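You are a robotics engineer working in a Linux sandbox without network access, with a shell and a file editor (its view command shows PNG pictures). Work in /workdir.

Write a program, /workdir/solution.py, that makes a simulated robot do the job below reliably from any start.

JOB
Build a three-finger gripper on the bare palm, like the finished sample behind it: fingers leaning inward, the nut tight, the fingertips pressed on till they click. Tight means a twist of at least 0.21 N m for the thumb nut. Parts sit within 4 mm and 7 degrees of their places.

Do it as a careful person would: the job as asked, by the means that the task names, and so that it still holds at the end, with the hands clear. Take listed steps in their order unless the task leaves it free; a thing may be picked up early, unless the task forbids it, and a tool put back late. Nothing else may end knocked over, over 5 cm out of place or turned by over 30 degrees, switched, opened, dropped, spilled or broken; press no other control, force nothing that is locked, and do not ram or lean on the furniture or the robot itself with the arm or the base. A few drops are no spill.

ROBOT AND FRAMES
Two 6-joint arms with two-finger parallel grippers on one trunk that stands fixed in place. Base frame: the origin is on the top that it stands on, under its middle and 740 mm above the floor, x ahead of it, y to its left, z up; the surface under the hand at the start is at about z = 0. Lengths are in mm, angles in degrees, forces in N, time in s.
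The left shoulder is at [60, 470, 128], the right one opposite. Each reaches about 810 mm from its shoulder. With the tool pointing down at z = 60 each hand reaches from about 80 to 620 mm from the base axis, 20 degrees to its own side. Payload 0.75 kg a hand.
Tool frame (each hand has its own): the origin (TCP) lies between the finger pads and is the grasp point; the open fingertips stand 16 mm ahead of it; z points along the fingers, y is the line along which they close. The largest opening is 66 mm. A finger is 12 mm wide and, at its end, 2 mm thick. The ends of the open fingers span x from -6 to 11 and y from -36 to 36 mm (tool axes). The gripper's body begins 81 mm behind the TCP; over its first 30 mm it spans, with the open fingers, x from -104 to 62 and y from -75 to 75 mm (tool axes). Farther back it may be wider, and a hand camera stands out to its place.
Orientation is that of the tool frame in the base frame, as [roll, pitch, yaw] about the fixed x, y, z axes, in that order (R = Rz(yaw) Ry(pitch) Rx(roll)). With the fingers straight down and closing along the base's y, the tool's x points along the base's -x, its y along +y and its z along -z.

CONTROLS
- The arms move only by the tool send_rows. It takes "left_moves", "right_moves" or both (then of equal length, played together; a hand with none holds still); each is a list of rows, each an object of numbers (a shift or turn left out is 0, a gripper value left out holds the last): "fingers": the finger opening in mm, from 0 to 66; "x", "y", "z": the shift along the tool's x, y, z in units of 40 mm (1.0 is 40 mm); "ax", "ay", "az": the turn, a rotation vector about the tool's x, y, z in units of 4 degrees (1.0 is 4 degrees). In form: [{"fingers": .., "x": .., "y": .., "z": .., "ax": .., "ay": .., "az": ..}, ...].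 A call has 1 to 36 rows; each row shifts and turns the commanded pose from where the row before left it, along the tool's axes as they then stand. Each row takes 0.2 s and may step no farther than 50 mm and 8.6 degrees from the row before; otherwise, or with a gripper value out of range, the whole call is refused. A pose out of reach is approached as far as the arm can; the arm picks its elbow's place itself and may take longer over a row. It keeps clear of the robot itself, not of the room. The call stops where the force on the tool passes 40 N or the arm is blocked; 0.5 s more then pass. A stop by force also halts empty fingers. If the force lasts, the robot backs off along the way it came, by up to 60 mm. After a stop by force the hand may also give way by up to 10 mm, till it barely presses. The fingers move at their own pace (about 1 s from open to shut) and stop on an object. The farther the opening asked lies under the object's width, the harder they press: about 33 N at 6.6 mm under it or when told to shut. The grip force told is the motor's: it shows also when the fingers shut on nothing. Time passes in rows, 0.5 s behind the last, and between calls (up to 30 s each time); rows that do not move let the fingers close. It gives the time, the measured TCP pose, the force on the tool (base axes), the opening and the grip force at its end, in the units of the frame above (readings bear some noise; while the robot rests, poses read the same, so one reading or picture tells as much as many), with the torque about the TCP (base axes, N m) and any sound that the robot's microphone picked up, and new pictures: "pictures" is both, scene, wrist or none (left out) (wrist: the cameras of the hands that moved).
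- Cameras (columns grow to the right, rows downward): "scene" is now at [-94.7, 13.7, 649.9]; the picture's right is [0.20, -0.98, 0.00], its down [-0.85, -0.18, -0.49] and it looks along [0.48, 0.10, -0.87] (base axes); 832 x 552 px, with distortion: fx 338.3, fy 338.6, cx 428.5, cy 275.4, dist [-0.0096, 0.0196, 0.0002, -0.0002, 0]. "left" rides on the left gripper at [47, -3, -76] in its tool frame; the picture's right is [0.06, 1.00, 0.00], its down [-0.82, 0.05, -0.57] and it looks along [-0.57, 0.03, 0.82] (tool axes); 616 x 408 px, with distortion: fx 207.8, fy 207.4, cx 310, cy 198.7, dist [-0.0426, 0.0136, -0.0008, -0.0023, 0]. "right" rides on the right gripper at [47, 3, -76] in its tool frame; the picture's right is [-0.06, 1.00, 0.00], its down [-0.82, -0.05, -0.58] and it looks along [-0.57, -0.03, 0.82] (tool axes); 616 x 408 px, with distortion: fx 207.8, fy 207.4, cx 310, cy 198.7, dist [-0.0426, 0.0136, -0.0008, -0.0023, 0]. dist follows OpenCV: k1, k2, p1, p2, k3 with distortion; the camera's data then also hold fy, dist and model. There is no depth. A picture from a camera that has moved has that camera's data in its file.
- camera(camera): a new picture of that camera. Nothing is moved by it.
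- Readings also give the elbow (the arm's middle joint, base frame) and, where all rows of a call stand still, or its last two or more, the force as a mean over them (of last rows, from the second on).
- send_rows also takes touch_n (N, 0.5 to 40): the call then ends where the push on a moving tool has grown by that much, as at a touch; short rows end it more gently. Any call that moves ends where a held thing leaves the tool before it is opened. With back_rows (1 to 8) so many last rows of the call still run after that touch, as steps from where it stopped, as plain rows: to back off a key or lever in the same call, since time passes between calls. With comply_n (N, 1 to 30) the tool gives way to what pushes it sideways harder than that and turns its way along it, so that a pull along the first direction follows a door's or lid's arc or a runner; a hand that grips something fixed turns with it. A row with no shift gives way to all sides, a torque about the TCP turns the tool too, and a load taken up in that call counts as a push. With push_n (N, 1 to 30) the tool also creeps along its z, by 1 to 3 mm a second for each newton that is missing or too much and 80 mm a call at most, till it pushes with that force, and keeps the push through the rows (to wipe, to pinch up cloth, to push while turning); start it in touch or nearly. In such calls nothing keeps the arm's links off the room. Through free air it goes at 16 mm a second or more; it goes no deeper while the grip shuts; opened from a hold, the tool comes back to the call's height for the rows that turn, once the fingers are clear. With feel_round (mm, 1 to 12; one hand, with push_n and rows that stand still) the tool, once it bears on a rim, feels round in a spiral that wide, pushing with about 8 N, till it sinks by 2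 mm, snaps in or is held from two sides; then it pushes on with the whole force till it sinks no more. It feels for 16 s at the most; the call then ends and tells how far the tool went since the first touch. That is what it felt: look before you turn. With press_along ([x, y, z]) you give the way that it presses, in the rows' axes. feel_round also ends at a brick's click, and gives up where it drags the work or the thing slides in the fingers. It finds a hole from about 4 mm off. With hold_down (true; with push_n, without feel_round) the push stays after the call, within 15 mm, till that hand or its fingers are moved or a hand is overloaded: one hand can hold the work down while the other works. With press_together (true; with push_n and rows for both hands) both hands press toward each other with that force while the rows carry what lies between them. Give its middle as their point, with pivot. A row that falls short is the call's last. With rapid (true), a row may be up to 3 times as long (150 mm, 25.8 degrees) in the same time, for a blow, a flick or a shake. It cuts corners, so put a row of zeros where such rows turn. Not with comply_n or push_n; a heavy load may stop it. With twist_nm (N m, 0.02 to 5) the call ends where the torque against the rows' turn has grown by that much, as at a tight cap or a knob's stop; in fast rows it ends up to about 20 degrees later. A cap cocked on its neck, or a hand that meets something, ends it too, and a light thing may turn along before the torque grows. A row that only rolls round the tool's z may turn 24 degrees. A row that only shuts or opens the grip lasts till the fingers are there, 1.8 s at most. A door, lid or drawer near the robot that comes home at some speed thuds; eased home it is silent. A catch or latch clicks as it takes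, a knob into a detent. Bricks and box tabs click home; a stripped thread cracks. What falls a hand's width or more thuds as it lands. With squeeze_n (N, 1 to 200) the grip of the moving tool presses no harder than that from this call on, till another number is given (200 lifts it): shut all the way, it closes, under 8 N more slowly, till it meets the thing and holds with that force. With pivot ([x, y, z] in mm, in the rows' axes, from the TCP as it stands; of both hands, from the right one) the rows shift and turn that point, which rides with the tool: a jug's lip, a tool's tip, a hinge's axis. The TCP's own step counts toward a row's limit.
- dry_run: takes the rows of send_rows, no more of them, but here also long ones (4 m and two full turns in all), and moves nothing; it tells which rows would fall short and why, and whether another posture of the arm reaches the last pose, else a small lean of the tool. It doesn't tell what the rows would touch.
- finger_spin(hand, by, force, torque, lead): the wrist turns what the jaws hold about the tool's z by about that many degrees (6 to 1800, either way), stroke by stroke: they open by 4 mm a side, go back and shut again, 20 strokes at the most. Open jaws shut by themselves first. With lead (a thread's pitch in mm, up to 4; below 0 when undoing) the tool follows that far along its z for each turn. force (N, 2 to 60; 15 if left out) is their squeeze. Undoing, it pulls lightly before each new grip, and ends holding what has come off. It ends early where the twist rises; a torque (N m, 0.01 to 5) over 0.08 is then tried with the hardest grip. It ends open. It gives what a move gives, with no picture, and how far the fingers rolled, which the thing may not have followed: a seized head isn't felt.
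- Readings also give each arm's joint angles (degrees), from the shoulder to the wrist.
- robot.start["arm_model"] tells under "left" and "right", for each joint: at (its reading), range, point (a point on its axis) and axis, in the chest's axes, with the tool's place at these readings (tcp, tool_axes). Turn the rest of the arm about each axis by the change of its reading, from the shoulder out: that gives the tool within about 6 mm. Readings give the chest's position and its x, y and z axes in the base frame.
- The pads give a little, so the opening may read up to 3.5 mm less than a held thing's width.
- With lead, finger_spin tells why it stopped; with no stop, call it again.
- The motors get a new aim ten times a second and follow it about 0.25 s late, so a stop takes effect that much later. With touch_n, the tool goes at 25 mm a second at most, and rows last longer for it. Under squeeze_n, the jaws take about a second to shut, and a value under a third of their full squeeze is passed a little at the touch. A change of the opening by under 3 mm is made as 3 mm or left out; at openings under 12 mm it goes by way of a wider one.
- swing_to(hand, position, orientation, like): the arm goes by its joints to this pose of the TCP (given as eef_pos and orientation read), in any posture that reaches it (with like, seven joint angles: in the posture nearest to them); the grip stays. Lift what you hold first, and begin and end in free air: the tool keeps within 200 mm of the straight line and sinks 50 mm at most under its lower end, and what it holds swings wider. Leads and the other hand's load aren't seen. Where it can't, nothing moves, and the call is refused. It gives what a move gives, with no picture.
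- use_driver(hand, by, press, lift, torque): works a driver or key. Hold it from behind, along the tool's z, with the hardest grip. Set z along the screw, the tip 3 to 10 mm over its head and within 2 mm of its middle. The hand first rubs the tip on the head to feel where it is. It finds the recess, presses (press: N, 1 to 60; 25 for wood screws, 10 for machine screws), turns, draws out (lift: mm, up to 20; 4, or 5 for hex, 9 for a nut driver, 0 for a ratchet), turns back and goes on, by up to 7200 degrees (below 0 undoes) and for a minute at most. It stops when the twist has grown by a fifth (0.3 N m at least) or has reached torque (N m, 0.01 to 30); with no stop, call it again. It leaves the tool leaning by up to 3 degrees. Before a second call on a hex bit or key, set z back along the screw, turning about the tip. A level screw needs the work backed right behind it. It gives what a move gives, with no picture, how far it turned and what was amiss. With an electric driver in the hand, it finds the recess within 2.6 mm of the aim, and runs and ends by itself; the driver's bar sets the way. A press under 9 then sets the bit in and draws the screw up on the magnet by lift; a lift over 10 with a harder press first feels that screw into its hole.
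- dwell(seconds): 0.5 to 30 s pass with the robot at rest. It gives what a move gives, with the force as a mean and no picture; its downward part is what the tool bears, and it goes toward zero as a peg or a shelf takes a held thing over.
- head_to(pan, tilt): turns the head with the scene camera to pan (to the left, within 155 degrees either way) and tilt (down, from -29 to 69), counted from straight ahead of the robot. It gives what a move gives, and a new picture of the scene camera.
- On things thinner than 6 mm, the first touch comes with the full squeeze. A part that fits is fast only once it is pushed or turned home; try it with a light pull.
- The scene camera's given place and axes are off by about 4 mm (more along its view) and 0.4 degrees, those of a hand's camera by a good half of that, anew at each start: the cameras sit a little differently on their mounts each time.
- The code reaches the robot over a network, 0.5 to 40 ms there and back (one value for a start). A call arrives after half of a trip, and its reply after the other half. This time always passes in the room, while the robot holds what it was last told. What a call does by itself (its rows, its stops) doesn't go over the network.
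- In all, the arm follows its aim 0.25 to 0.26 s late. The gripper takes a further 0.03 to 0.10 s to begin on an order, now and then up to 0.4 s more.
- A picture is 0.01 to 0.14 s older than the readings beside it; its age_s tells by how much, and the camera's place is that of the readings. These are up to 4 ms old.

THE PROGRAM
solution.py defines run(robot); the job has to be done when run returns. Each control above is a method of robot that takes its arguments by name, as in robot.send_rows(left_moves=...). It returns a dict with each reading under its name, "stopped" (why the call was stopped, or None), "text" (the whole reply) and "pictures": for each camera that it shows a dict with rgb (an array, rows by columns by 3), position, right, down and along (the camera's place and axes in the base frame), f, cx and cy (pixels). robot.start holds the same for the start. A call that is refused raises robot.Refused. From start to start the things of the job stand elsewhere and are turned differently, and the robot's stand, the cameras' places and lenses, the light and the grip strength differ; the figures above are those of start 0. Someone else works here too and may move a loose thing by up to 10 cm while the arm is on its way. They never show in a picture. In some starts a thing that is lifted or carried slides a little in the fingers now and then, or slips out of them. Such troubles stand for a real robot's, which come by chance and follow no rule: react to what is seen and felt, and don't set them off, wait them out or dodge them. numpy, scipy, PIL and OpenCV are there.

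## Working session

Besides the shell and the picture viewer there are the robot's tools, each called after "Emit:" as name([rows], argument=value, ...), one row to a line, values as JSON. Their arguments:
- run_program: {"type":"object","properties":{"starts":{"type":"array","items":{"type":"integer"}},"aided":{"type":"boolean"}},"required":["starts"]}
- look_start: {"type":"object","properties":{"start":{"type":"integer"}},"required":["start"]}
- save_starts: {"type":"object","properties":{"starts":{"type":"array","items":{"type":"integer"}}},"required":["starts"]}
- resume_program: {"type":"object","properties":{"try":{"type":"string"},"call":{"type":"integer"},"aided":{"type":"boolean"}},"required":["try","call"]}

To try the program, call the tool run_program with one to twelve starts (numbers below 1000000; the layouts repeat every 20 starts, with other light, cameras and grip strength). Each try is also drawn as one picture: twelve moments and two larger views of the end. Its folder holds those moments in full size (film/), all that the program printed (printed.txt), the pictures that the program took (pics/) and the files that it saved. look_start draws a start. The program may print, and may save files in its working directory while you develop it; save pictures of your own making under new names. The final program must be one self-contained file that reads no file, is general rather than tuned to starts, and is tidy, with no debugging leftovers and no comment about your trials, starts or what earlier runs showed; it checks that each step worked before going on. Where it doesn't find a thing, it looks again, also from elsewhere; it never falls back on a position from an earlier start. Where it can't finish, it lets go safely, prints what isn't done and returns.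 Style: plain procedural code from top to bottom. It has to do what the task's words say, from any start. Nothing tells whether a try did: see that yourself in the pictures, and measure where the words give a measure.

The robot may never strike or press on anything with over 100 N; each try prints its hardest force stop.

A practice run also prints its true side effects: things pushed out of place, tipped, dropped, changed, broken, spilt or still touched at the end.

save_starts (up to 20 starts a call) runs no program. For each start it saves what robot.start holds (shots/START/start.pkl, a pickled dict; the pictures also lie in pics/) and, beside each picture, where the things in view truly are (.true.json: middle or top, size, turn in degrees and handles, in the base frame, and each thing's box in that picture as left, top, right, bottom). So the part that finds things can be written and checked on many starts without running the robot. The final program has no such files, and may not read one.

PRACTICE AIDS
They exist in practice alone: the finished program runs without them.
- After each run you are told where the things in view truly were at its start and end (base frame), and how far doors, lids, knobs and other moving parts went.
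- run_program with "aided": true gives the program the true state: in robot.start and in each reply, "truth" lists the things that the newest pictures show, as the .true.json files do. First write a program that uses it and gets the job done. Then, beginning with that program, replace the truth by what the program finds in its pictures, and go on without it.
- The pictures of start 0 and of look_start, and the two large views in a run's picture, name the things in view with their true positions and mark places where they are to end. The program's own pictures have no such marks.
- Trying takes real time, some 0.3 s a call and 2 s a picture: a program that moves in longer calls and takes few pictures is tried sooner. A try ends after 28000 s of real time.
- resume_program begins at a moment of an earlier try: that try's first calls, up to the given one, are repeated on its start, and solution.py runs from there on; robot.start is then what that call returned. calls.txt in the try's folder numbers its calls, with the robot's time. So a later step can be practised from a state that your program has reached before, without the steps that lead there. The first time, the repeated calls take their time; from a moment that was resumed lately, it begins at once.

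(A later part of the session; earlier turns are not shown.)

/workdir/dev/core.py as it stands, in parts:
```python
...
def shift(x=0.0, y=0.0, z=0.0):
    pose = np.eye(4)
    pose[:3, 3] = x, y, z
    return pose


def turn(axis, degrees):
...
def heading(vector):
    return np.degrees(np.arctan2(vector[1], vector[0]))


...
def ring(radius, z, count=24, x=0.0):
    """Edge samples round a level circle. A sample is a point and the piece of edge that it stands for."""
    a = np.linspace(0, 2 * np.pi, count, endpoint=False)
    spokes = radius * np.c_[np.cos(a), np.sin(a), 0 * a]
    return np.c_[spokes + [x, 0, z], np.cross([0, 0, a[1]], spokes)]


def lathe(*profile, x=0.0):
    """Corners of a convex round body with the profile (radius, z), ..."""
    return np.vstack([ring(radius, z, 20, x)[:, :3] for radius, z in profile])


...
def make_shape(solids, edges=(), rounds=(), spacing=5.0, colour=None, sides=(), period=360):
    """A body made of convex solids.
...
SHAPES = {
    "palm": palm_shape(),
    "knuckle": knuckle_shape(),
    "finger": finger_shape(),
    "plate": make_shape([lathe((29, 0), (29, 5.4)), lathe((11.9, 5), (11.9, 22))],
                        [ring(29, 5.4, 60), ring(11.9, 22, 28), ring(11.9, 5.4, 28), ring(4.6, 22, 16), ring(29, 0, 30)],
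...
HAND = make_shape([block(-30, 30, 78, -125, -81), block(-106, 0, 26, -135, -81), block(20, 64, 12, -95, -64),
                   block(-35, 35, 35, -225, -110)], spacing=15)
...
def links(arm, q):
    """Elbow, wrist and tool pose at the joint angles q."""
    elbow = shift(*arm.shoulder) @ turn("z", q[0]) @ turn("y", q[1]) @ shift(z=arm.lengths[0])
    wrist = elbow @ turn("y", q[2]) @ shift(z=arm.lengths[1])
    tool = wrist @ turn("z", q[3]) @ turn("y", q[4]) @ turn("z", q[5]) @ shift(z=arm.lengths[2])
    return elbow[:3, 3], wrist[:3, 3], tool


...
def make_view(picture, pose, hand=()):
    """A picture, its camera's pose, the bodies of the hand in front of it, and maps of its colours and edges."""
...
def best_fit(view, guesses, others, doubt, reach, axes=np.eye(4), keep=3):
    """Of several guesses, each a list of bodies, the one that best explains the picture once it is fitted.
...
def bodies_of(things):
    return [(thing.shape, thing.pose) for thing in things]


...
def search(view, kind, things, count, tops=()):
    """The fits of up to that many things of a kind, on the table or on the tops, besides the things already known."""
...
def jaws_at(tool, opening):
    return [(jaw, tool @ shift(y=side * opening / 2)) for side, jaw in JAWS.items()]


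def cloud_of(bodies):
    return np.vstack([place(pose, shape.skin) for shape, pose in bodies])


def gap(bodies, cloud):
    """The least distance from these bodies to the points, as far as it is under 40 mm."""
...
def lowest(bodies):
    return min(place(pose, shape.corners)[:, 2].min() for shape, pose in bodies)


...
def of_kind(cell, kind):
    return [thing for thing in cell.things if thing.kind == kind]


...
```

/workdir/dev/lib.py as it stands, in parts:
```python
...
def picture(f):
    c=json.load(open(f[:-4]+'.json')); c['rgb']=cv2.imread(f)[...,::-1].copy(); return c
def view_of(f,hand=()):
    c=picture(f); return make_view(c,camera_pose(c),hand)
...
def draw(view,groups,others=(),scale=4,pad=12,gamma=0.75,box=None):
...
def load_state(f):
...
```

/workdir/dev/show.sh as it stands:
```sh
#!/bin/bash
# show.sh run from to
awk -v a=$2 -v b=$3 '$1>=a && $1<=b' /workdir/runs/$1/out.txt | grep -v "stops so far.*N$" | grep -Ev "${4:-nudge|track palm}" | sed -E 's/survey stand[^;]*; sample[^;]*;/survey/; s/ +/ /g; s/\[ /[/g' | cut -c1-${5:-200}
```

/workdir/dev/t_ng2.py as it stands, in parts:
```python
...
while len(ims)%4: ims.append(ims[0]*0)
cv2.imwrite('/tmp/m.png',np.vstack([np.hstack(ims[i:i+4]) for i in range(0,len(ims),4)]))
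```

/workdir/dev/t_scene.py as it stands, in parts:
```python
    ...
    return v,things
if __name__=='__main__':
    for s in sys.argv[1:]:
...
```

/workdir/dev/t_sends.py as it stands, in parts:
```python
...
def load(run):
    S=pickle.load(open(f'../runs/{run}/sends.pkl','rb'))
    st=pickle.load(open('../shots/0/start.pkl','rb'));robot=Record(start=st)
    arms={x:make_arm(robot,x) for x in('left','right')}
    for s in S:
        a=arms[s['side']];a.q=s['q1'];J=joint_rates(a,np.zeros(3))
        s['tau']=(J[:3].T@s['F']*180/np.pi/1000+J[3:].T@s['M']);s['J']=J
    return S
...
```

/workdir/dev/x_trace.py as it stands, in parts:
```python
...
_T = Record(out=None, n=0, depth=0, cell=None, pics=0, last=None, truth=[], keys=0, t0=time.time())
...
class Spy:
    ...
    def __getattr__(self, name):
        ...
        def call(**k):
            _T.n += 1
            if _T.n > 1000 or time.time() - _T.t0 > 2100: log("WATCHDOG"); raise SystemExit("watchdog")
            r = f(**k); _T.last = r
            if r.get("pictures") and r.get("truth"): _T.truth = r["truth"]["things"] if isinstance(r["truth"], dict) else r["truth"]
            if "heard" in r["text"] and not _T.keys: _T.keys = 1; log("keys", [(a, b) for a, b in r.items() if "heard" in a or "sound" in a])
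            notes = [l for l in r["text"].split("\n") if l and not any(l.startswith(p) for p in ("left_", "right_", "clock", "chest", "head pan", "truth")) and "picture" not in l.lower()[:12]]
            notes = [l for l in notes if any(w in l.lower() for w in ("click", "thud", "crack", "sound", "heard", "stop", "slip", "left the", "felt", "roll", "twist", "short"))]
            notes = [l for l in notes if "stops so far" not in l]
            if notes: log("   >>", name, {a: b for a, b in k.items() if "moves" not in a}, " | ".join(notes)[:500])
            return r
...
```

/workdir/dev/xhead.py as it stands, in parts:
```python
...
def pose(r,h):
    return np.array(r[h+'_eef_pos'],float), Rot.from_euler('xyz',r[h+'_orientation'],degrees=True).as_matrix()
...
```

```bash
cd /workdir; d=runs/022_start121; ls $d/pics | grep png | tr '\n' ' '; echo; dev/show.sh 022_start121 100 180 "track palm" 230 | head -70
```

```text
000_left.png 000_right.png 000_scene.png 007_scene.png 012_left.png 015_left.png 018_left.png 020_left.png 023_left.png 028_right.png 031_right.png 035_right.png 037_right.png 041_right.png 047_left.png 049_left.png 057_left.png 067_scene.png 071_left.png 073_left.png 082_left.png 085_left.png 089_left.png 098_left.png 102_left.png 104_left.png 113_left.png 116_left.png 120_left.png 132_left.png 136_left.png 149_scene.png 152_left.png 166_scene.png 169_left.png 181_scene.png 184_left.png 186_left.png 194_scene.png 197_left.png 199_left.png 206_scene.png 209_left.png 211_left.png 218_scene.png 221_left.png 223_left.png 230_scene.png 233_left.png 240_scene.png 243_left.png 245_left.png 252_scene.png 255_left.png 257_left.png 264_scene.png 267_left.png 269_left.png 275_scene.png 278_left.png 280_left.png 
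100 lower 7.4 at [0.13 -0.58 10.83] rot [0.63 0.47 -0.21] F [0.2 -2.2 1. ]
101 lower 6.4 at [0.14 -0.51 10.52] rot [0.85 0.51 -0.16] F [-0.8 -2.9 6.3]
102 lower 9.8 at [0.21 0.26 7.85] rot [0.81 0. 0.35] F [1. -5.6 1. ]
103 lower 3.4 at [0.45 0.27 3.65] rot [0.95 -0.01 0.11] F [1.8 -4.1 2. ]
104 lower -2.3 at [0.43 -0.17 0.35] rot [1.17 0.02 0.06] F [-0.5 -3.9 8.1]
104 let_go
107 seatfit knuckle share 0.85 cover 0.78 [-0.26 -0.46 0.13 -0.27 -0.36 -0.89] True
107 SEATED knuckle None
107 TROUBLE in plan : nothing
107 examine
110 track knuckle share 0.90 amt 105 cover 0.88 [-2.87 -2.88 -0.14 0.56 -0.82 0.52]
110 track knuckle share 0.89 amt 104 cover 0.88 [0.01 -0.01 0. 0.09 -0.12 0.08]
110 TROUBLE in plan : nothing
110 shove
114 nudge [-1.33 -1.44 -5.18] -> [-1.53 0.54 -0.51 0.23 -0.04 -0.28] F [-5.1 5.8 0.2]
116 TROUBLE in shove : the knuckle had to be pushed clear
116 back_off
121 survey palm 237 -90 90/0; plate 453 -57 0/0; knuckle* 237 -42 90/0; knuckle* 195 -114 -151/0; nut 395 148 -0/0; holder 350 -296 110/0; finger* 368 -348 -70/0; finger* 349 -296 -70/0; finger* 330 -245 -70/0; tip 189 -347 0/0; t
121 TROUBLE in plan : nothing
121 examine
124 track knuckle share 0.86 amt 101 cover 0.86 [-4.07 -3.48 0.12 -0.29 -0.59 -0.77]
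124 track knuckle share 0.86 amt 101 cover 0.86 [0.01 -0.01 0.03 -0.04 -0.09 0.02]
124 TROUBLE in plan : nothing
124 shove
128 nudge [2.7 2.12 -9.43] -> [3.12 5.2 -5.42 0.26 0.32 0.36] F [-22.7 11.8 12.2]
129 nudge [3.12 5.2 -5.42] -> [3.25 5.63 -4.91 0.35 0.27 0.46] F [-30.2 12.9 17. ]
131 TROUBLE in shove : the knuckle had to be pushed clear
131 back_off
136 survey palm 237 -90 90/0; plate 453 -57 0/0; knuckle* 237 -42 90/0; knuckle* 195 -114 -151/0; nut 395 148 -0/0; holder 350 -296 110/0; finger* 368 -348 -70/0; finger* 349 -296 -70/0; finger* 330 -245 -70/0; tip 189 -347 0/0; t
136 TROUBLE in plan : nothing
136 examine
139 track knuckle share 0.95 amt 99 cover 0.89 [-3.55 -3.12 0.19 -0.25 -0.48 -0.66]
139 track knuckle share 0.95 amt 98 cover 0.89 [-0.02 0. 0.07 -0.03 -0.07 0.02]
139 TROUBLE in plan : nothing
139 shove
144 TROUBLE in shove : the knuckle had to be pushed clear
144 back_off
149 survey palm 237 -90 90/0; plate 453 -57 0/0; knuckle* 237 -42 90/0; knuckle* 195 -114 -151/0; nut 395 148 -0/0; holder 350 -296 110/0; finger* 368 -348 -70/0; finger* 349 -296 -70/0; finger* 330 -245 -70/0; tip 189 -347 0/0; t
149 plan knuckle left pitch -60 w 24.2 cost 18.7 from [471.03 83.49 11.8 ] to [134.33 45.67 -0.2 ] RELAY 2.3s real 263s
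152 track knuckle share 0.91 amt 94 cover 0.84 [-5.3 -4. -0.01 0.05 -0.18 -0.17]
152 track knuckle share 0.91 amt 94 cover 0.84 [0.01 0. 0. 0. -0.03 -0. ]
152 pick
154 track knuckle share 0.75 amt 76 cover 0.87 [-0.1 0.19 -0.09 0.11 -0.17 -0.22]
156 >> send_rows {} stops so far: 1, the hardest at 40 N | stopped in row 3 (left hand): the force on the tool passed its limit at 40 N (the readings are from after the stop); the commanded pose is now the measured one
156 TROUBLE in send : the left arm stopped in row 3 (left hand): the force on the tool passed its limit at 40 N (the readings are from after the stop); the commanded pose is now the measured one
156 back_off
161 survey palm 237 -90 90/0; plate 453 -57 0/0; knuckle* 237 -42 90/0; knuckle* 195 -114 -151/0; nut 395 148 -0/0; holder 350 -296 110/0; finger* 368 -348 -70/0; finger* 349 -296 -70/0; finger* 330 -245 -70/0; tip 189 -347 0/0; t
161 plan knuckle left pitch -45 w 24.2 cost 15.11 from [465.62 79.68 11.7 ] to [134.33 45.67 -0.2 ] RELAY 3.5s real 282s
164 track knuckle share 0.85 amt 95 cover 0.61 [-0.38 -1.46 0.24 -0.61 0.37 -0.23]
164 track knuckle share 0.85 amt 95 cover 0.61 [-0. 0.01 0.04 -0.07 0.04 -0.01]
164 pick
166 track knuckle share 0.79 amt 87 cover 0.62 [-0.03 -0.01 0.14 -0.2 0.18 0.27]
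167 >> send_rows {} stops so far: 2, the hardest at 52 N | stopped in row 3 (left hand): the force on the tool passed its limit at 52 N (the readings are from after the stop); the commanded pose is now the measured one
167 TROUBLE in send : the left arm stopped in row 3 (left hand): the force on the tool passed its limit at 52 N (the readings are from after the stop); the commanded pose is now the measured one
167 back_off
172 survey palm 237 -90 90/0; plate 453 -57 0/0; knuckle* 237 -42 90/0; knuckle* 195 -114 -151/0; nut 395 148 -0/0; holder 350 -296 110/0; finger* 368 -348 -70/0; finger* 349 -296 -70/0; finger* 330 -245 -70/0; tip 189 -347 0/0; t
172 plan knuckle left pitch -45 w 24.2 cost 15.25 from [465.22 78.21 12.12] to [134.33 45.67 -0.2 ] RELAY 3.7s real 306s
175 track knuckle share 0.80 amt 88 cover 0.61 [-0.15 0.13 -0.02 -0.1 0.08 0.08]
175 track knuckle share 0.78 amt 87 cover 0.61 [-0.1 -0.11 -0.07 -0.01 -0.02 -0.05]
175 pick
177 track knuckle share 0.77 amt 84 cover 0.59 [0.1 0.03 -0. -0.02 0.02 -0.41]
178 >> send_rows {} stops so far: 3, the hardest at 52 N | stopped in row 2 (left hand): the force on the tool passed its limit at 52 N (the readings are from after the stop); the commanded pose is now the measured one
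178 TROUBLE in send : the left arm stopped in row 2 (left hand): the force on the tool passed its limit at 52 N (the readings are from after the stop); the commanded pose is now the measured one
178 back_off
```

```bash
cd /workdir; cat > dev/pic.py <<'EOF'
#!/usr/bin/env python3
"""pic.py run:call[:x0,y0,x1,y1] ... -> /tmp/m.png  (nearest picture at or before a tracer call; or run:fNNN[:name] for overlays)"""
import sys,glob,json,cv2,numpy as np,re,os
def pic_at(d,n):
    fs=sorted(glob.glob(d+'/pics/*.png'),key=lambda f:int(f.split('/')[-1].split('_')[0])); fs=[f for f in fs if not f.split('/')[-1].startswith('000')]
    c=[int(f.split('/')[-1].split('_')[0])-i-1 for i,f in enumerate(fs)]
    i=max(j for j in range(len(fs)) if c[j]<=n); return fs[i],c[i]
def rundir(s): 
    a,b=s.split('_') if 'start' not in s else (s,None)
    return '/workdir/runs/'+(s if b is None else a+'_start'+b)
if __name__=='__main__':
    ims=[]
    for a in sys.argv[1:]:
        p=a.split(':'); d=rundir(p[0])
        if p[1][0]=='f':
            for f in sorted(glob.glob(d+'/'+p[1]+'*'+(p[2] if len(p)>2 else '')+'*.jpg')): ims.append(cv2.imread(f))
            continue
        f,c=pic_at(d,int(p[1])); im=cv2.imread(f); print(a,f.split('/')[-1],c)
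        if len(p)>2: x0,y0,x1,y1=map(int,p[2].split(',')); im=im[y0:y1,x0:x1]
        elif 'scene' in f: im=im[40:400,170:700]
        ims.append((255*(im/255.)**0.7).astype(np.uint8)); 
        H=int(os.environ.get('H',300)); ims[-1]=cv2.resize(ims[-1],(int(im.shape[1]*H/im.shape[0]),H),interpolation=cv2.INTER_CUBIC if H>im.shape[0] else cv2.INTER_AREA)
        cv2.putText(ims[-1],'%s:%d'%(p[0][-3:],c),(4,16),0,0.5,(255,255,255),1)
    H=int(os.environ.get('H',300)); ims=[cv2.resize(i,(int(i.shape[1]*H/i.shape[0]),H),interpolation=cv2.INTER_AREA) for i in ims]
    rows=[[]]
    for i in ims:
        if sum(j.shape[1] for j in rows[-1])+i.shape[1]>1400: rows.append([])
        rows[-1].append(i)
    W=max(sum(j.shape[1] for j in r) for r in rows)
    cv2.imwrite('/tmp/m.png',np.vstack([np.pad(np.hstack(r),((0,0),(0,W-sum(j.shape[1] for j in r)),(0,0))) for r in rows]))
EOF
sed -i 's#/workdir/runs/$1/out.txt#/workdir/runs/${1/_/_start}/out.txt#' dev/show.sh; H=400 python3 dev/pic.py 022_121:149 022_121:152 022_121:154 022_121:166
```

```text
022_121:149 181_scene.png 148
022_121:152 186_left.png 151
022_121:154 186_left.png 151
022_121:166 199_left.png 161
```

View /tmp/m.png

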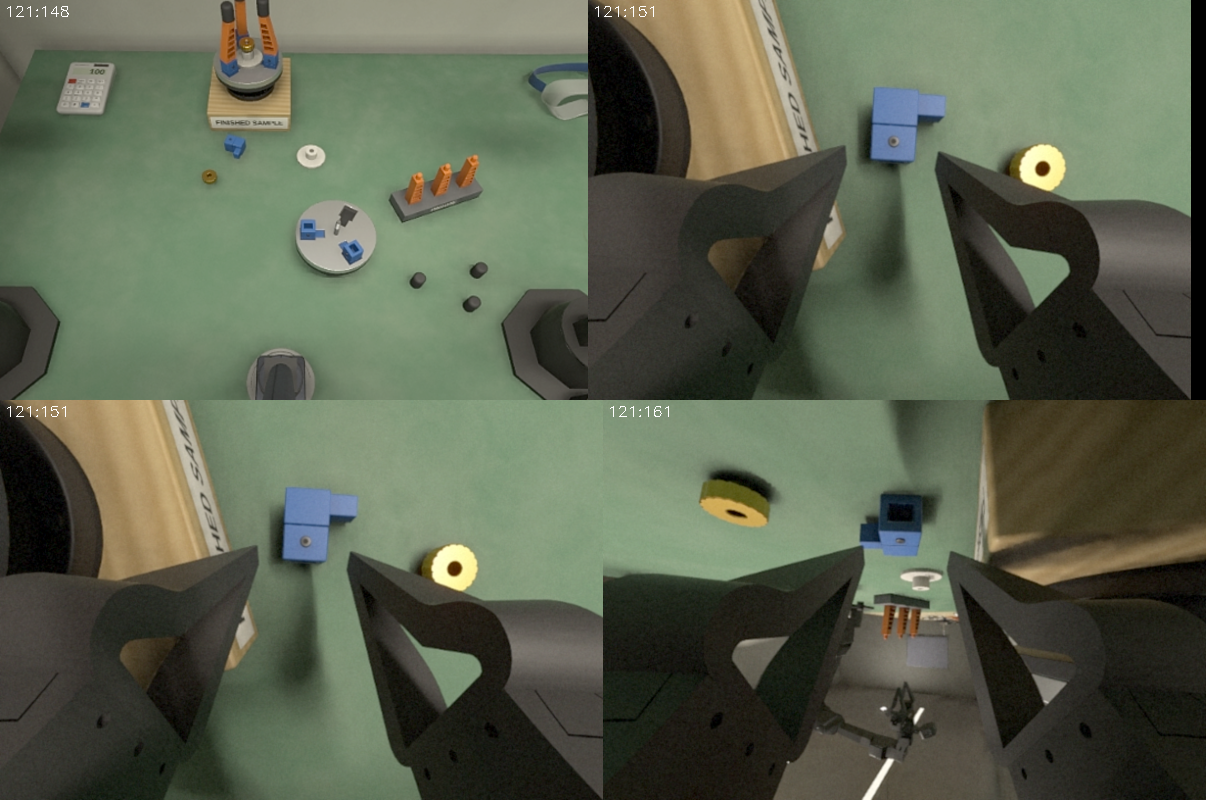

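```bash
cd /workdir; python3 - <<'EOF'
import re
s=open('dev/pic.py').read()
s=s.replace('''def pic_at(d,n):
''','''def pic_at(d,n):
    if isinstance(n,str) and n[0]=='p': return glob.glob(d+'/pics/%03d_*.png'%int(n[1:]))[0],int(n[1:])
    n=int(n)
''').replace("c=[int(f.split('/')[-1].split('_')[0])-i-1 for i,f in enumerate(fs)]","c=[int(l) for l in open(d+'/picmap.txt')][:len(fs)]").replace("pic_at(d,int(p[1]))","pic_at(d,p[1])")
open('dev/pic.py','w').write(s)
s=open('dev/x_trace.py').read()
s=s.replace('''            r = f(**k); _T.last = r
''','''            r = f(**k); _T.last = r
            if r.get("pictures"): print(_T.n, file=open("picmap.txt", "a"))
''')
open('dev/x_trace.py','w').write(s)
EOF
cat dev/core.sh; dev/core.sh; cd dev; export OMP_NUM_THREADS=1 OPENBLAS_NUM_THREADS=1; cat > t1.py <<'EOF'
from lib import *
d='runs/022_start121/'
cell=load_state(d+'state161.pkl')
st=of_kind(cell,'stand')[0]; print(st.pose, of_kind(cell,'sample')[0].pose[:3,3])
S=pickle.load(open(d+'sends.pkl','rb'))
arm=cell.arms['left']
for s in S:
    if 150<=s['n']<=180 and s['side']=='left':
        q=s['q1']+arm.bias; t=links(arm,q)[2]
        print(s['n'],t[:3,3],t[:3,2],s['F'],[(k,round(gap([(HAND,t)],cloud_of(bodies_of(of_kind(cell,k)))),1),round(gap(jaws_at(t,44),cloud_of(bodies_of(of_kind(cell,k)))),1)) for k in ('stand','sample')],round(lowest([(HAND,t)]),1))
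ims=[]
v=view_of(d+'pics/194_scene.png'); v.pose=cell.scene_error@v.pose; v.back=inv(v.pose)
ims.append(draw(v,[bodies_of([st]),[(SHAPES['palm'],st.pose@shift(z=40))]],scale=500))
for f,n in (('184_left',152),('186_left',154),('197_left',164)):
    s=[s for s in S if s['n']<=n and s['side']=='left'][-1]
    t=links(arm,s['q1']+arm.bias)[2]; v=make_view(picture(d+'pics/'+f+'.png'),t@arm.mount)
    ims.append(draw(v,[bodies_of([st]),[(SHAPES['palm'],st.pose@shift(z=40))]],scale=1.0,box=(0,0,616,408)))
ims=[cv2.resize(i,(int(i.shape[1]*400/i.shape[0]),400)) for i in ims]
cv2.imwrite('/tmp/m.png',np.vstack([np.pad(np.hstack(r),((0,0),(0,1220-sum(j.shape[1] for j in r)),(0,0))) for r in (ims[:2],ims[2:])]))
EOF
python3 t1.py; ls ../shots | head -30 | tr '\n' ' '; python3 -c "
import json,glob
f=glob.glob('../shots/1/*scene.true.json')+glob.glob('../shots/1/pics/*scene.true.json'); t=json.load(open(f[0])); t=t['things'] if isinstance(t,dict) else t
print([(x['name'],x.get('centre'),x.get('size')) for x in t if 'knuckle' not in x['name'] and 'finger' not in x['name']])"
```

```text
#!/bin/bash
cat /workdir/src/[a-y]_*.py > /workdir/dev/core.py
[[  0.98   0.22   0.   614.9 ]
 [ -0.22   0.98  -0.    66.61]
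 [ -0.     0.     1.     0.01]
 [  0.     0.     0.     1.  ]] [614.9   66.61   0.01]
151 [491.17 144.92  71.94] [-0.15 -0.46 -0.87] [-5.2  2.7 -0.6] [('stand', 40.0, np.float64(30.4)), ('sample', np.float64(15.0), np.float64(31.3))] 90.5
153 [482.68 126.2   47.41] [-0.15 -0.47 -0.87] [-3.3  3.5  7.8] [('stand', 40.0, np.float64(19.4)), ('sample', np.float64(11.0), np.float64(26.4))] 64.5
155 [482.7  121.66  46.  ] [-0.14 -0.48 -0.86] [-12.5  13.9  23.5] [('stand', 40.0, np.float64(18.6)), ('sample', np.float64(10.1), np.float64(25.6))] 62.2
158 [480.8  117.    83.41] [-0.15 -0.48 -0.86] [ 0.1  1.1 -2.8] [('stand', 40.0, np.float64(39.1)), ('sample', np.float64(11.4), np.float64(31.4))] 99.2
160 [293.88 471.88 284.08] [ 0.02 -0.02 -1.  ] [1.8 0.  2.3] [('stand', 40.0, 40.0), ('sample', 40.0, 40.0)] 346.4
163 [484.84 140.79  61.23] [-0.24 -0.65 -0.72] [-4.3  1.9  1.3] [('stand', 40.0, np.float64(19.4)), ('sample', np.float64(22.6), np.float64(37.6))] 62.8
165 [487.03 131.69  55.86] [-0.22 -0.68 -0.7 ] [-14.1  19.8  19.4] [('stand', np.float64(34.1), np.float64(14.8)), ('sample', np.float64(19.0), np.float64(31.4))] 54.5
169 [486.88 131.95  94.87] [-0.22 -0.68 -0.69] [-0.6  0.4 -2.2] [('stand', 40.0, np.float64(37.0)), ('sample', np.float64(22.5), np.float64(37.8))] 93.0
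171 [292.9  469.73 283.27] [ 0.03 -0.02 -1.  ] [2.5 0.1 2.5] [('stand', 40.0, 40.0), ('sample', 40.0, 40.0)] 345.4
174 [487.27 141.67  60.57] [-0.25 -0.66 -0.71] [-4.9  1.3  0.1] [('stand', 40.0, np.float64(17.8)), ('sample', np.float64(20.6), np.float64(36.1))] 60.4
176 [489.75 135.21  57.72] [-0.22 -0.68 -0.7 ] [-14.   24.5  24.6] [('stand', np.float64(38.2), np.float64(15.3)), ('sample', np.float64(19.1), np.float64(31.5))] 56.0
180 [489.14 135.4   96.85] [-0.23 -0.68 -0.69] [-0.8 -0.2 -1.9] [('stand', 40.0, np.float64(36.7)), ('sample', np.float64(25.7), np.float64(37.7))] 94.9
0 1 10 11 12 13 14 15 16 17 18 19 2 3 4 5 6 7 8 9 [('gripper palm', [241.0, -92.0, 48.0], [138.0, 138.0, 96.0]), ('clamp plate', [455.0, -58.0, 11.0], [58.0, 58.0, 22.0]), ('thumb nut', [396.0, 144.0, 8.0], [30.0, 30.0, 15.0]), ('calculator', [640.0, 440.0, 10.0], [100.0, 145.0, 20.0])]
```

View /tmp/m.png

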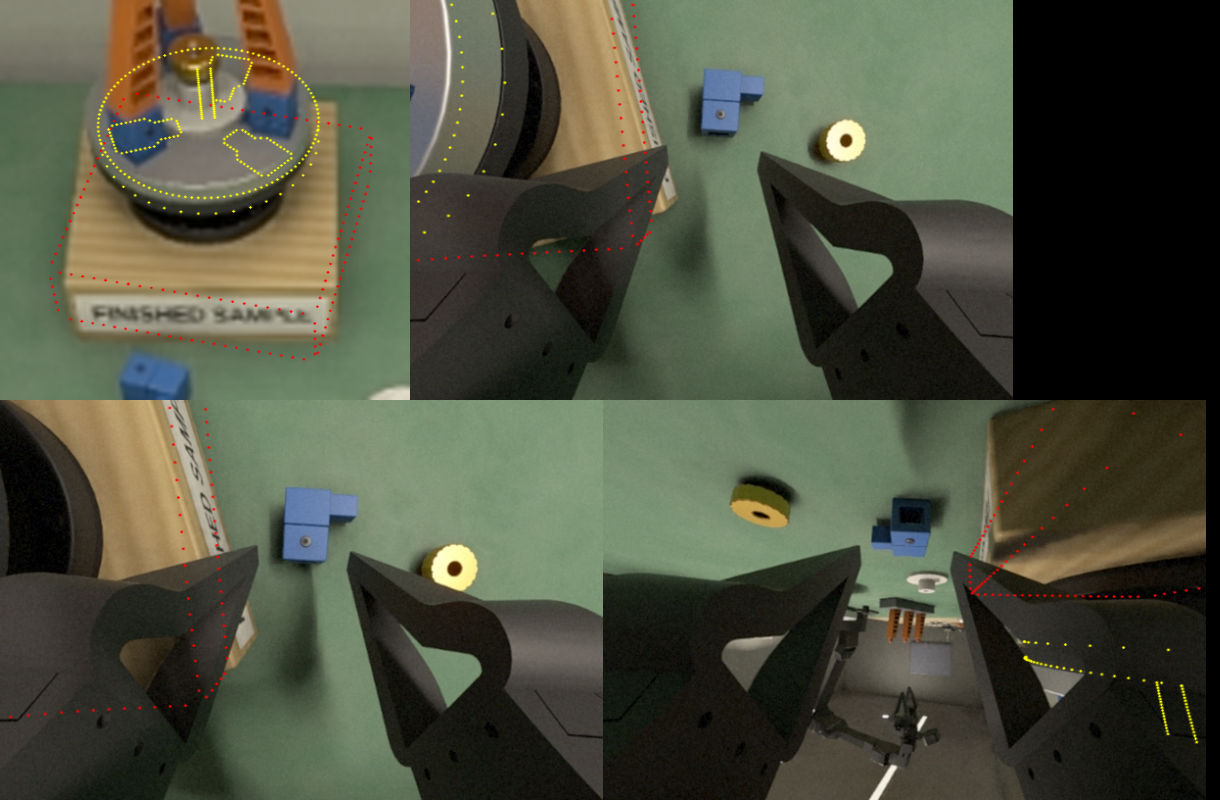

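```bash
cd /workdir/dev; export OMP_NUM_THREADS=1 OPENBLAS_NUM_THREADS=1; ls ../shots/1 ../shots/1/pics | tr '\n' ' '; cat > t1.py <<'EOF'
from lib import *
ims=[]
for n in range(0,20):
    f=glob.glob('../shots/%d/pics/*scene.png'%n)[0]
    v=view_of(f)
    fits=search(v,'stand',[],1)
    if not fits: print(n,'none'); continue
    P=fits[0].pose; print(n,P[:3,3],round(heading(P[:2,0]),1),round(fits[0].share,2),end=' | ')
    ims.append(cv2.resize(draw(v,[[(SHAPES['stand'],P)]],scale=240,pad=25),(240,200)))
while len(ims)%5: ims.append(0*ims[0])
cv2.imwrite('/tmp/m.png',np.vstack([np.hstack(ims[i:i+5]) for i in range(0,len(ims),5)]))
EOF
python3 t1.py
```

```text
../shots/1: pics start.pkl  ../shots/1/pics: 000_left.json 000_left.png 000_left.true.json 000_right.json 000_right.png 000_right.true.json 000_scene.json 000_scene.png 000_scene.true.json 0 [603.19 118.38   0.02] -10.6 0.41 | 1 [620.08  68.41  -0.01] -6.5 0.48 | 2 none
3 [550.84 170.82  -0.03] -2.1 0.36 | 4 [511.98 109.86   0.02] -11.0 0.4 | 5 none
6 [460.9  167.02  -0.01] -0.1 0.69 | 7 [479.22 174.14  -0.09] -0.6 0.67 | 8 [563.04 179.1   -0.02] -0.0 0.75 | 9 [570.27  63.82   0.02] -12.2 0.45 | 10 none
11 [621.6  135.04   0.03] -0.9 0.47 | 12 [572.98  74.19   0.06] -6.9 0.46 | 13 none
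14 [563.11 229.17  -0.03] 0.0 0.73 | 15 [573.9  186.77  -0.06] 0.4 0.71 | 16 [613.75 178.36   0.01] 4.7 0.52 | 17 none
18 none
19 [624.62 276.47  -0.01] -1.7 0.44 | 
```

View /tmp/m.png

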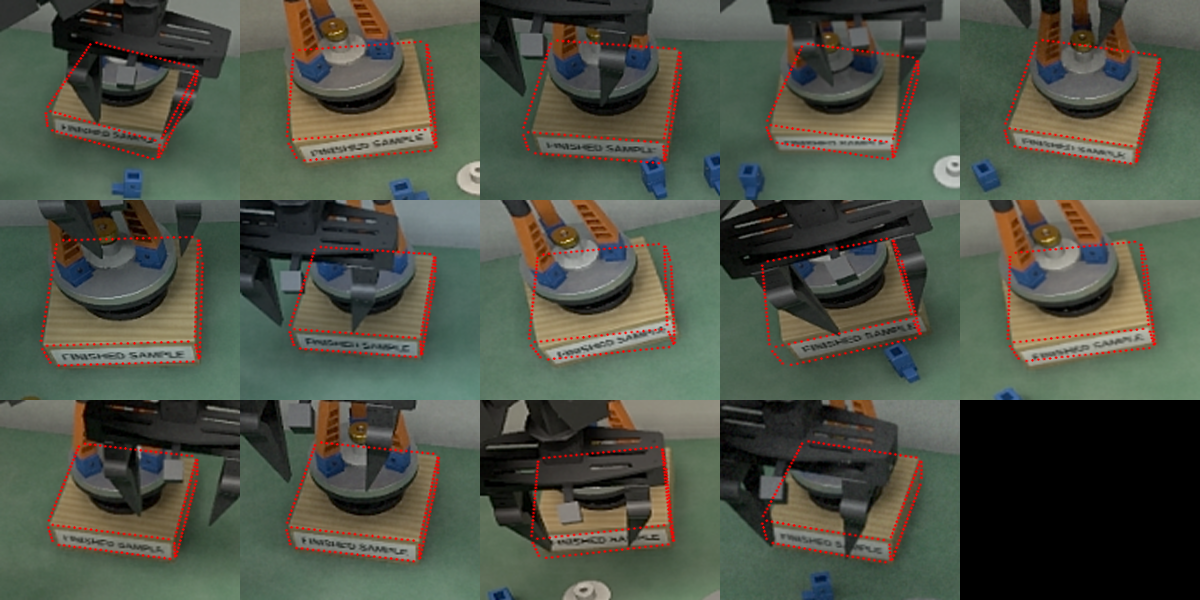

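```bash
cd /workdir/dev; export OMP_NUM_THREADS=1 OPENBLAS_NUM_THREADS=1; cat > t1.py <<'EOF'
from lib import *
import core,re
core.SHAPES['sample']=make_shape([lathe((54, 40), (54, 78)), lathe((70, 78), (70, 100), (52, 228))], [ring(70.5, 98, 60), ring(70.5,86.5,40)], spacing=10)
by={}
for d in sorted(glob.glob('runs/02[0-2]_*')+glob.glob('runs/01[6-9]_*')):
    fs=[f for f in sorted(glob.glob(d+'/pics/*scene.png')) if '000_' not in f]
    if fs and int(fs[0].split('/')[-1][:3])<12: by[int(d.split('start')[1])%20]=fs[0]
ims=[]
for n,f in sorted(by.items()):
    v=view_of(f)
    fits=search(v,'stand',[],1)
    if not fits: print(n,'none'); continue
    P=fits[0].pose; print(n,P[:2,3],round(heading(P[:2,0]),1),round(fits[0].share,2),end=' -> ')
    t=time.time()
    best=best_fit(v,[[(SHAPES['stand'],P@turn('z',y))] for y in range(-15,16,5)],[(SHAPES['sample'],P)],(8,8,0.5,0.3,0.3,2),10,keep=7)
    P=best.pose; print(P[:2,3],round(heading(P[:2,0]),1),round(best.share,2),round(time.time()-t,1))
    ims.append(cv2.resize(draw(v,[[(SHAPES['stand'],P),(SHAPES['sample'],P)]],scale=240,pad=5),(200,260)))
while len(ims)%7: ims.append(0*ims[0])
cv2.imwrite('/tmp/m.png',np.vstack([np.hstack(ims[i:i+7]) for i in range(0,len(ims),7)]))
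EOF
python3 t1.py
```

```text
0 [609.48 105.44] -8.0 0.4 -> [604.79 116.96] 0.5 0.71 0.1
1 [621.98  74.03] -12.7 0.35 -> [629.43  80.7 ] -0.3 0.97 0.1
2 [611.55 171.99] -3.9 0.5 -> [607.93 175.99] 0.1 0.75 0.1
3 [564.58 178.87] 0.2 0.7 -> [565.22 178.73] 0.5 0.79 0.1
4 [509.1  106.54] -10.2 0.36 -> [514.1  118.29] -0.1 0.67 0.1
5 [616.28 116.83] -6.4 0.44 -> [621.01 125.82] 0.3 0.74 0.1
6 [454.87 180.45] -1.9 0.48 -> [451.81 180.15] 0.5 0.78 0.1
7 [464.14 168.31] -0.1 0.76 -> [464.38 168.17] -0.4 0.83 0.1
8 [589.17 177.22] -0.4 0.82 -> [589.33 177.32] -0.3 0.92 0.1
9 [570.26  67.58] -10.2 0.36 -> [570.75  76.52] -0.5 0.75 0.1
10 [612.98  60.81] -9.3 0.37 -> [616.16  71.9 ] 0.2 0.74 0.1
11 [613.52 114.05] -10.9 0.36 -> [621.5  122.55] 0.1 0.72 0.1
12 [568.66  77.62] 12.0 0.44 -> [576.18  70.31] -0.3 0.8 0.1
13 [580.44  71.54] -12.1 0.42 -> [583.5   81.31] 0.3 0.95 0.1
14 [560.84 224.23] -3.3 0.46 -> [564.37 225.83] -0.3 0.77 0.1
15 [575.46 173.54] -0.7 0.58 -> [575.14 174.47] 0.2 0.84 0.1
16 [615.92 173.49] -3.6 0.42 -> [612.61 176.03] -0.0 0.73 0.1
17 [562.01  65.45] -9.8 0.35 -> [564.52  77.17] 0.4 0.72 0.1
18 [610.46 272.07] -4.1 0.51 -> [606.35 276.5 ] 0.2 0.79 0.1
19 [626.2  272.28] -0.5 0.6 -> [626.21 273.56] 0.2 0.73 0.1
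```

View /tmp/m.png

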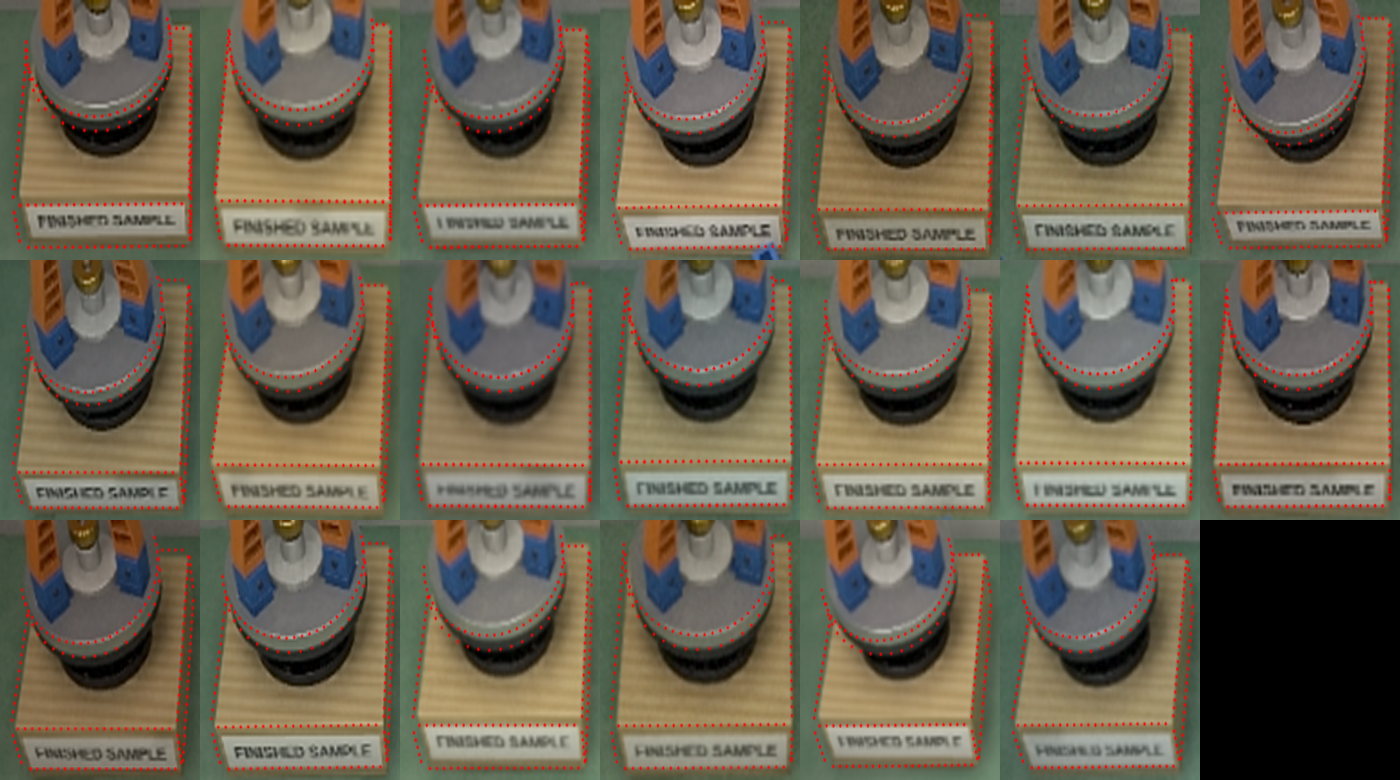

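```bash
cd /workdir; python3 dev/sum.py runs/022_start124 runs/022_start130 | cut -c1-420; grep -h "seatfit knuckle" runs/022_start124/out.txt runs/022_start130/out.txt | cut -c1-120 | head -50
```

```text
== runs/022_start124
; 29 knuckle r p0  !!43 TEST : drop knuckle [192. -61. 304.] <heard: thud>; 49 knuckle l p0  !!52 approach : replan; 52 knuckle l p0  | OK; 79 knuckle r p0  | OK
; 105 knuckle l p0  | OK; 131 plate r p0  | 3(12N) 2(19N) OK; 162 nut l p15  | OK; 191 finger r p0  | -1/0.8(16N) OK; 218 finger r p0  !!230 TEST : drop finger [ 347. -274. 198.] <heard: thud> !!237 plan : nothing [237 examine]
; 240 finger r p0  | 17(12N) 17(12N) | OK; 279 finger r p60  | 5/2.7(13N) 4/3.0(17N) !!309 check_seated : the finger does not sit in its seat !!315 plan : nothing [315 examine] !!318 plan : nothing [318 shove] !!323 shove : the finger had to be pushed clear !!328 plan : nothing [328 examine] !!331 plan : nothing [331 shove] !!336 shove : the finger had to be pushed clear !!341 plan : nothing [341 examine] !!344 plan 
; 388 finger r p135 RELAY  !!393 pick : the finger is not where it was seen !!398 plan : nothing [398 examine] !!401 plan : nothing [401 shove] !!406 shove : the finger had to be pushed clear
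; 411 finger l p-105 RELAY ; 430 finger r p0  | OK; 457 finger l p-105 RELAY ; 477 finger r p0  | OK; 507 finger r p0  | OK; 534 finger r p0  | -0(13N) OK
; 560 finger r p0  | | | | | | 14(13N) | | | 16/2.4(13N) !!707 mount : the finger does not go in; 713 finger r p0  | | | | 16/5.0(14N) 16/3.7(14N) 14/1.3(17N) | | | 15/0.8(12N) | 16/0.9(14N) | !!841 mount : the finger does not go in
852 END real 1240s clock 1292.3
== runs/022_start130
; 29 knuckle r p0  !!41 TEST : drop knuckle [ 353. -152. 280.] <heard: thud>; 47 knuckle r p0  | OK; 74 knuckle l p15  !!89 send : the left arm stopped in row 11 (left hand): the held 
; 93 knuckle l p-30  | OK; 122 knuckle l p60  | | 12/1.7(12N) | OK; 175 plate l p15  | 1(12N) OK; 205 nut l p15  !!218 TEST : drop nut [303. -29. 171.] !!225 plan : nothing [225 examine]
; 228 nut r p0  | OK; 252 finger r p0  !!264 TEST : drop finger [298. -83. 198.]; 271 finger r p60  | OK; 297 finger r p0  | OK; 325 finger r p-15  | OK
; 352 tip r p0  !!366 TEST : drop tip [249. -39. 221.] <heard: thud>; 373 tip r p0  | snap -1(15N) OK; 401 tip r p0  | 4/1.3(13N) snap 0(14N) OK; 427 tip r p90 RELAY 
; 445 tip l p45  | 8/3.1(13N) 6(15N) -1(13N) -2(15N) -2(16N) -3/1.7(19N) -4/2.0(25N) <heard: thud> !!485 check_seated : the tip does not sit in its seat !!493 plan : nothing [493 examine] !!496 examine : the tip is not where it was seen
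; 500 tip r p15  !!503 approach : the tip is not where it was seen !!509 plan : nothing [509 examine] !!512 plan : nothing [512 shove] !!512 shove : no grasp brings the tip to its place
; 517 tip r p90 RELAY  !!521 approach : the tip is not where it was seen; 528 tip r p45  !!532 approach : the tip is not where it was seen; 539 tip r p45  !!543 approach : the tip is not where it was seen !!550 plan : nothing [550 examine] !!553 plan : nothing [553 shove] !!553 shove : no grasp brings the tip to its place
556 END real 1003s clock 990.2
 79   seatfit knuckle share 0.95 cover 0.93 [ 0.03  0.45 -0.29 -0.03 -0.17  0.27] True
105   seatfit knuckle share 0.86 cover 0.88 [ 0.19  0.35  0.48 -0.27 -0.11 -0.35] True
131   seatfit knuckle share 0.95 cover 0.90 [ 0.31  0.04  0.67  0.06 -0.24 -0.1 ] True
 74   seatfit knuckle share 0.90 cover 0.90 [-0.33 -0.18  0.95  0.46 -0.   -0.35] True
122   seatfit knuckle share 0.74 cover 0.55 [ 0.17  0.41  0.71  0.17 -0.65  0.23] True
175   seatfit knuckle share 0.95 cover 0.58 [-0.39 -0.29  0.14 -1.16 -0.21  0.63] True
```

```bash
cd /workdir; dev/show.sh 022_124 279 345 "nudge|track palm" 170 | head -60; H=280 python3 dev/pic.py 022_124:f29 022_124:f30
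```

```text
279 seatfit finger share 0.83 cover 0.95 [-0.4 0.38 -0.99 -0.16 0.8 -0.14] True
279 SEATED finger None
279 plan finger right pitch 60 w 18.0 cost 11.32 from [397.58 -190.12 23.5 ] to [169.84 -108.53 66.06] seat 4.6s real 482s
282 track finger share 0.66 amt 74 cover 0.86 [-1.12 -1.81 0.6 -1.5 0.35 0.07]
282 track finger share 0.79 amt 133 cover 0.86 [0.02 0.04 -0.02 -0.01 0.02 -0.01]
282 pick
284 track finger share 0.58 amt 61 cover 0.85 [-0.58 -0.81 0.11 0.09 -0.04 0.06]
290 grip share 0.54 amt 42 change [-1.57 -0.26 6.41] vs plan [-1.72 -0.27 -0.9 -0.16 6.34 -0.3 ] open 16.9
290 mount
291 line_up
292 grip share 0.51 amt 40 change [-0.44 0.14 -0.11] vs plan [-2.16 -0.29 -0.77 -0.15 6.22 -0.53] open 16.9
295 lower 30.9 at [1.59 0.36 30.57] rot [-0.07 -0.05 0.04] F [0.8 -0.3 1.5]
296 lower 25 at [1.99 -0.59 24.16] rot [0.22 0.23 0.06] F [0.9 0. 1.6]
297 grip share 0.50 amt 40 change [-0.28 0.25 -0.42] vs plan [-2.43 -0.27 -0.54 -0.12 5.81 -0.53] open 16.9
298 lower 21 at [0.46 -0.24 20.75] rot [0.42 0.36 0.06] F [0.8 -0.4 1.5]
299 lower 16.3 at [-0.88 0.38 15.38] rot [-0.09 -0.08 0.28] F [0.5 -0.4 2.7]
300 lower 11.7 at [-0.31 0.58 14.46] rot [-0.31 0.18 0.28] F [-0.4 -2.2 7.7]
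301 lower 14.3 at [0.01 0.49 14.16] rot [-0.33 0.3 0.34] F [-0.8 -2. 8.6]
302 lower 14.6 at [0.03 0.19 13.96] rot [-0.23 0.31 0.34] F [0.8 -1.1 9. ]
303 lower 14.7 at [1.46 -1.71 9.99] rot [0.35 0.47 0.22] F [0.7 -2.4 5.4]
304 lower 4.0 at [1.54 0.13 6.65] rot [-0.23 0.55 -0.03] F [0.5 -2.1 11.4]
305 lower 0.7 at [1.38 2.33 5.22] rot [-0.77 0.28 0.22] F [-0.7 0. 13.4]
306 lower -0.8 at [0.49 2.93 4.22] rot [-0.97 0.3 -0.2 ] F [1.6 1.1 17.3]
306 let_go
309 seatfit finger share 0.35 cover 0.00 [-0.1 -0.63 0.74 -0.49 0.4 -0.51] False
309 TROUBLE in check_seated : the finger does not sit in its seat
309 back_off
315 survey palm 162 -61 38/1; plate* 161 -60 38/1; knuckle* 199 -30 38/1; knuckle* 116 -42 159/1; nut* 161 -59 38/1; holder 338 -291 68/2; finger* 321 -336 -112/2; finger
315 TROUBLE in plan : nothing
315 examine
318 track finger share 0.73 amt 130 cover 0.83 [-0.54 -1.6 0.01 0.29 0.06 0.88]
318 track finger share 0.73 amt 129 cover 0.83 [-0. -0. -0. 0.05 0.01 -0. ]
318 TROUBLE in plan : nothing
318 shove
323 TROUBLE in shove : the finger had to be pushed clear
323 back_off
328 survey palm 162 -61 38/1; plate* 161 -60 38/1; knuckle* 199 -30 38/1; knuckle* 116 -42 159/1; nut* 161 -59 38/1; holder 338 -291 68/2; finger* 321 -336 -112/2; finger
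328 TROUBLE in plan : nothing
328 examine
331 track finger share 0.81 amt 139 cover 0.82 [-0.62 -1.33 -0. 0.65 0.19 1.2 ]
331 track finger share 0.81 amt 139 cover 0.82 [-0.02 0.01 -0.03 0.09 0.04 0.02]
331 TROUBLE in plan : nothing
331 shove
336 TROUBLE in shove : the finger had to be pushed clear
336 back_off
341 survey palm 162 -61 38/1; plate* 161 -60 38/1; knuckle* 199 -30 38/1; knuckle* 116 -42 159/1; nut* 161 -59 38/1; holder 338 -291 68/2; finger* 321 -336 -112/2; finger
341 TROUBLE in plan : nothing
341 examine
344 track finger share 0.77 amt 127 cover 0.84 [-1.21 -1.42 0.29 -0.3 0.13 0.39]
344 track finger share 0.78 amt 129 cover 0.83 [-0. 0.03 0.07 -0.05 0.02 -0.02]
344 TROUBLE in plan : nothing
344 shove
```

View /tmp/m.png

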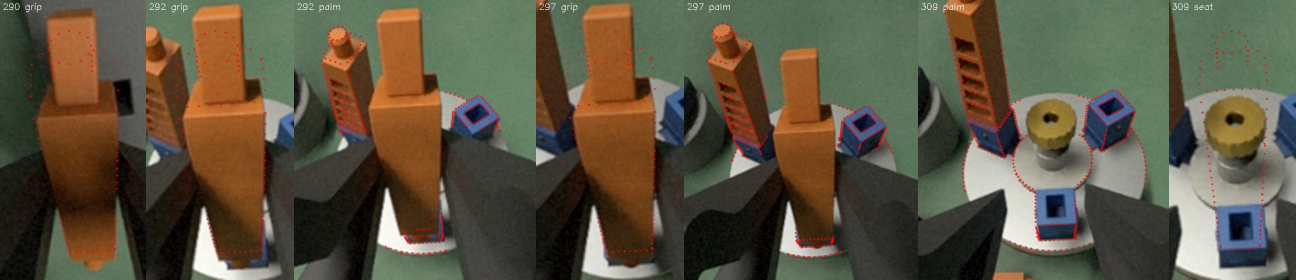

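```bash
cd /workdir; dev/show.sh 022_130 427 486 "nudge|track palm|lower" 170 | head -40; H=230 python3 dev/pic.py 022_130:f37:tip 022_130:f38:grip 022_130:f43:tip 022_130:f43:grip 022_130:f44:tip 022_130:f44:grip 022_130:f45:tip 022_130:f45:grip 022_130:f46:grip
```

```text
427 seatfit tip share 0.75 cover 0.89 [-0.19 0.24 0.52 0.09 -0.32 -0.01] True
427 SEATED tip None
427 plan tip right pitch 90 w 22.0 cost 18.67 from [141.21 -91.43 11. ] to [170.45 50.45 11. ] RELAY 10.9s real 684s
430 track tip share 0.77 amt 44 cover 0.79 [-0.73 -4.09 0.14 0.12 0.54 1.75]
430 track tip share 0.80 amt 45 cover 0.79 [0.02 -0.01 0.01 0.01 0.03 0.06]
430 pick
432 track tip share 0.60 amt 42 cover 0.83 [-0.68 0.41 0.44 0.28 1.24 -0.77]
438 grip share 0.67 amt 37 change [-0.22 0.86 3.01] vs plan [-0.25 -0.18 -0.35 -0. 2.69 -0.05] open 19.4
438 put_down
440 grip share 0.66 amt 36 change [0.13 -0.77 0.36] vs plan [-0.13 -0.1 -1.12 -0. 3.05 -0.06] open 19.4
443 let_go
445 plan tip left pitch 45 w 22.0 cost 11.19 from [170.37 51.04 11. ] to [310.36 -17.03 155.2 ] seat 16.2s real 738s
450 track tip share 0.74 amt 43 cover 0.43 [-0.04 1.58 0.22 -0.4 0.46 0.46]
450 track tip share 0.73 amt 43 cover 0.42 [0.09 0.15 0.1 -0.07 0.07 -0.41]
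450 pick
452 track tip share 0.72 amt 43 cover 0.35 [0.27 0.14 0.43 -0.67 0.66 0.42]
460 grip share 0.57 amt 27 change [0.75 -0.61 -2.83] vs plan [-0.47 -0.01 0.17 0.05 -1.92 0.05] open 19.7
460 mount
462 line_up
463 grip share 0.84 amt 39 change [-0.06 0.29 0.32] vs plan [-0.53 0. 0.46 -0.09 -1.6 -0.09] open 19.7
468 grip share 0.85 amt 44 change [0.27 -0.79 -0.15] vs plan [-0.26 -0.12 -0.33 -0.32 -1.75 -0.33] open 20.5
482 let_go
483 >> send_rows {} heard: thud
485 seatfit tip share 0.29 cover 0.04 [0.34 1.98 -1.32 0.3 -0.24 0.02] False
485 TROUBLE in check_seated : the tip does not sit in its seat
485 back_off
```

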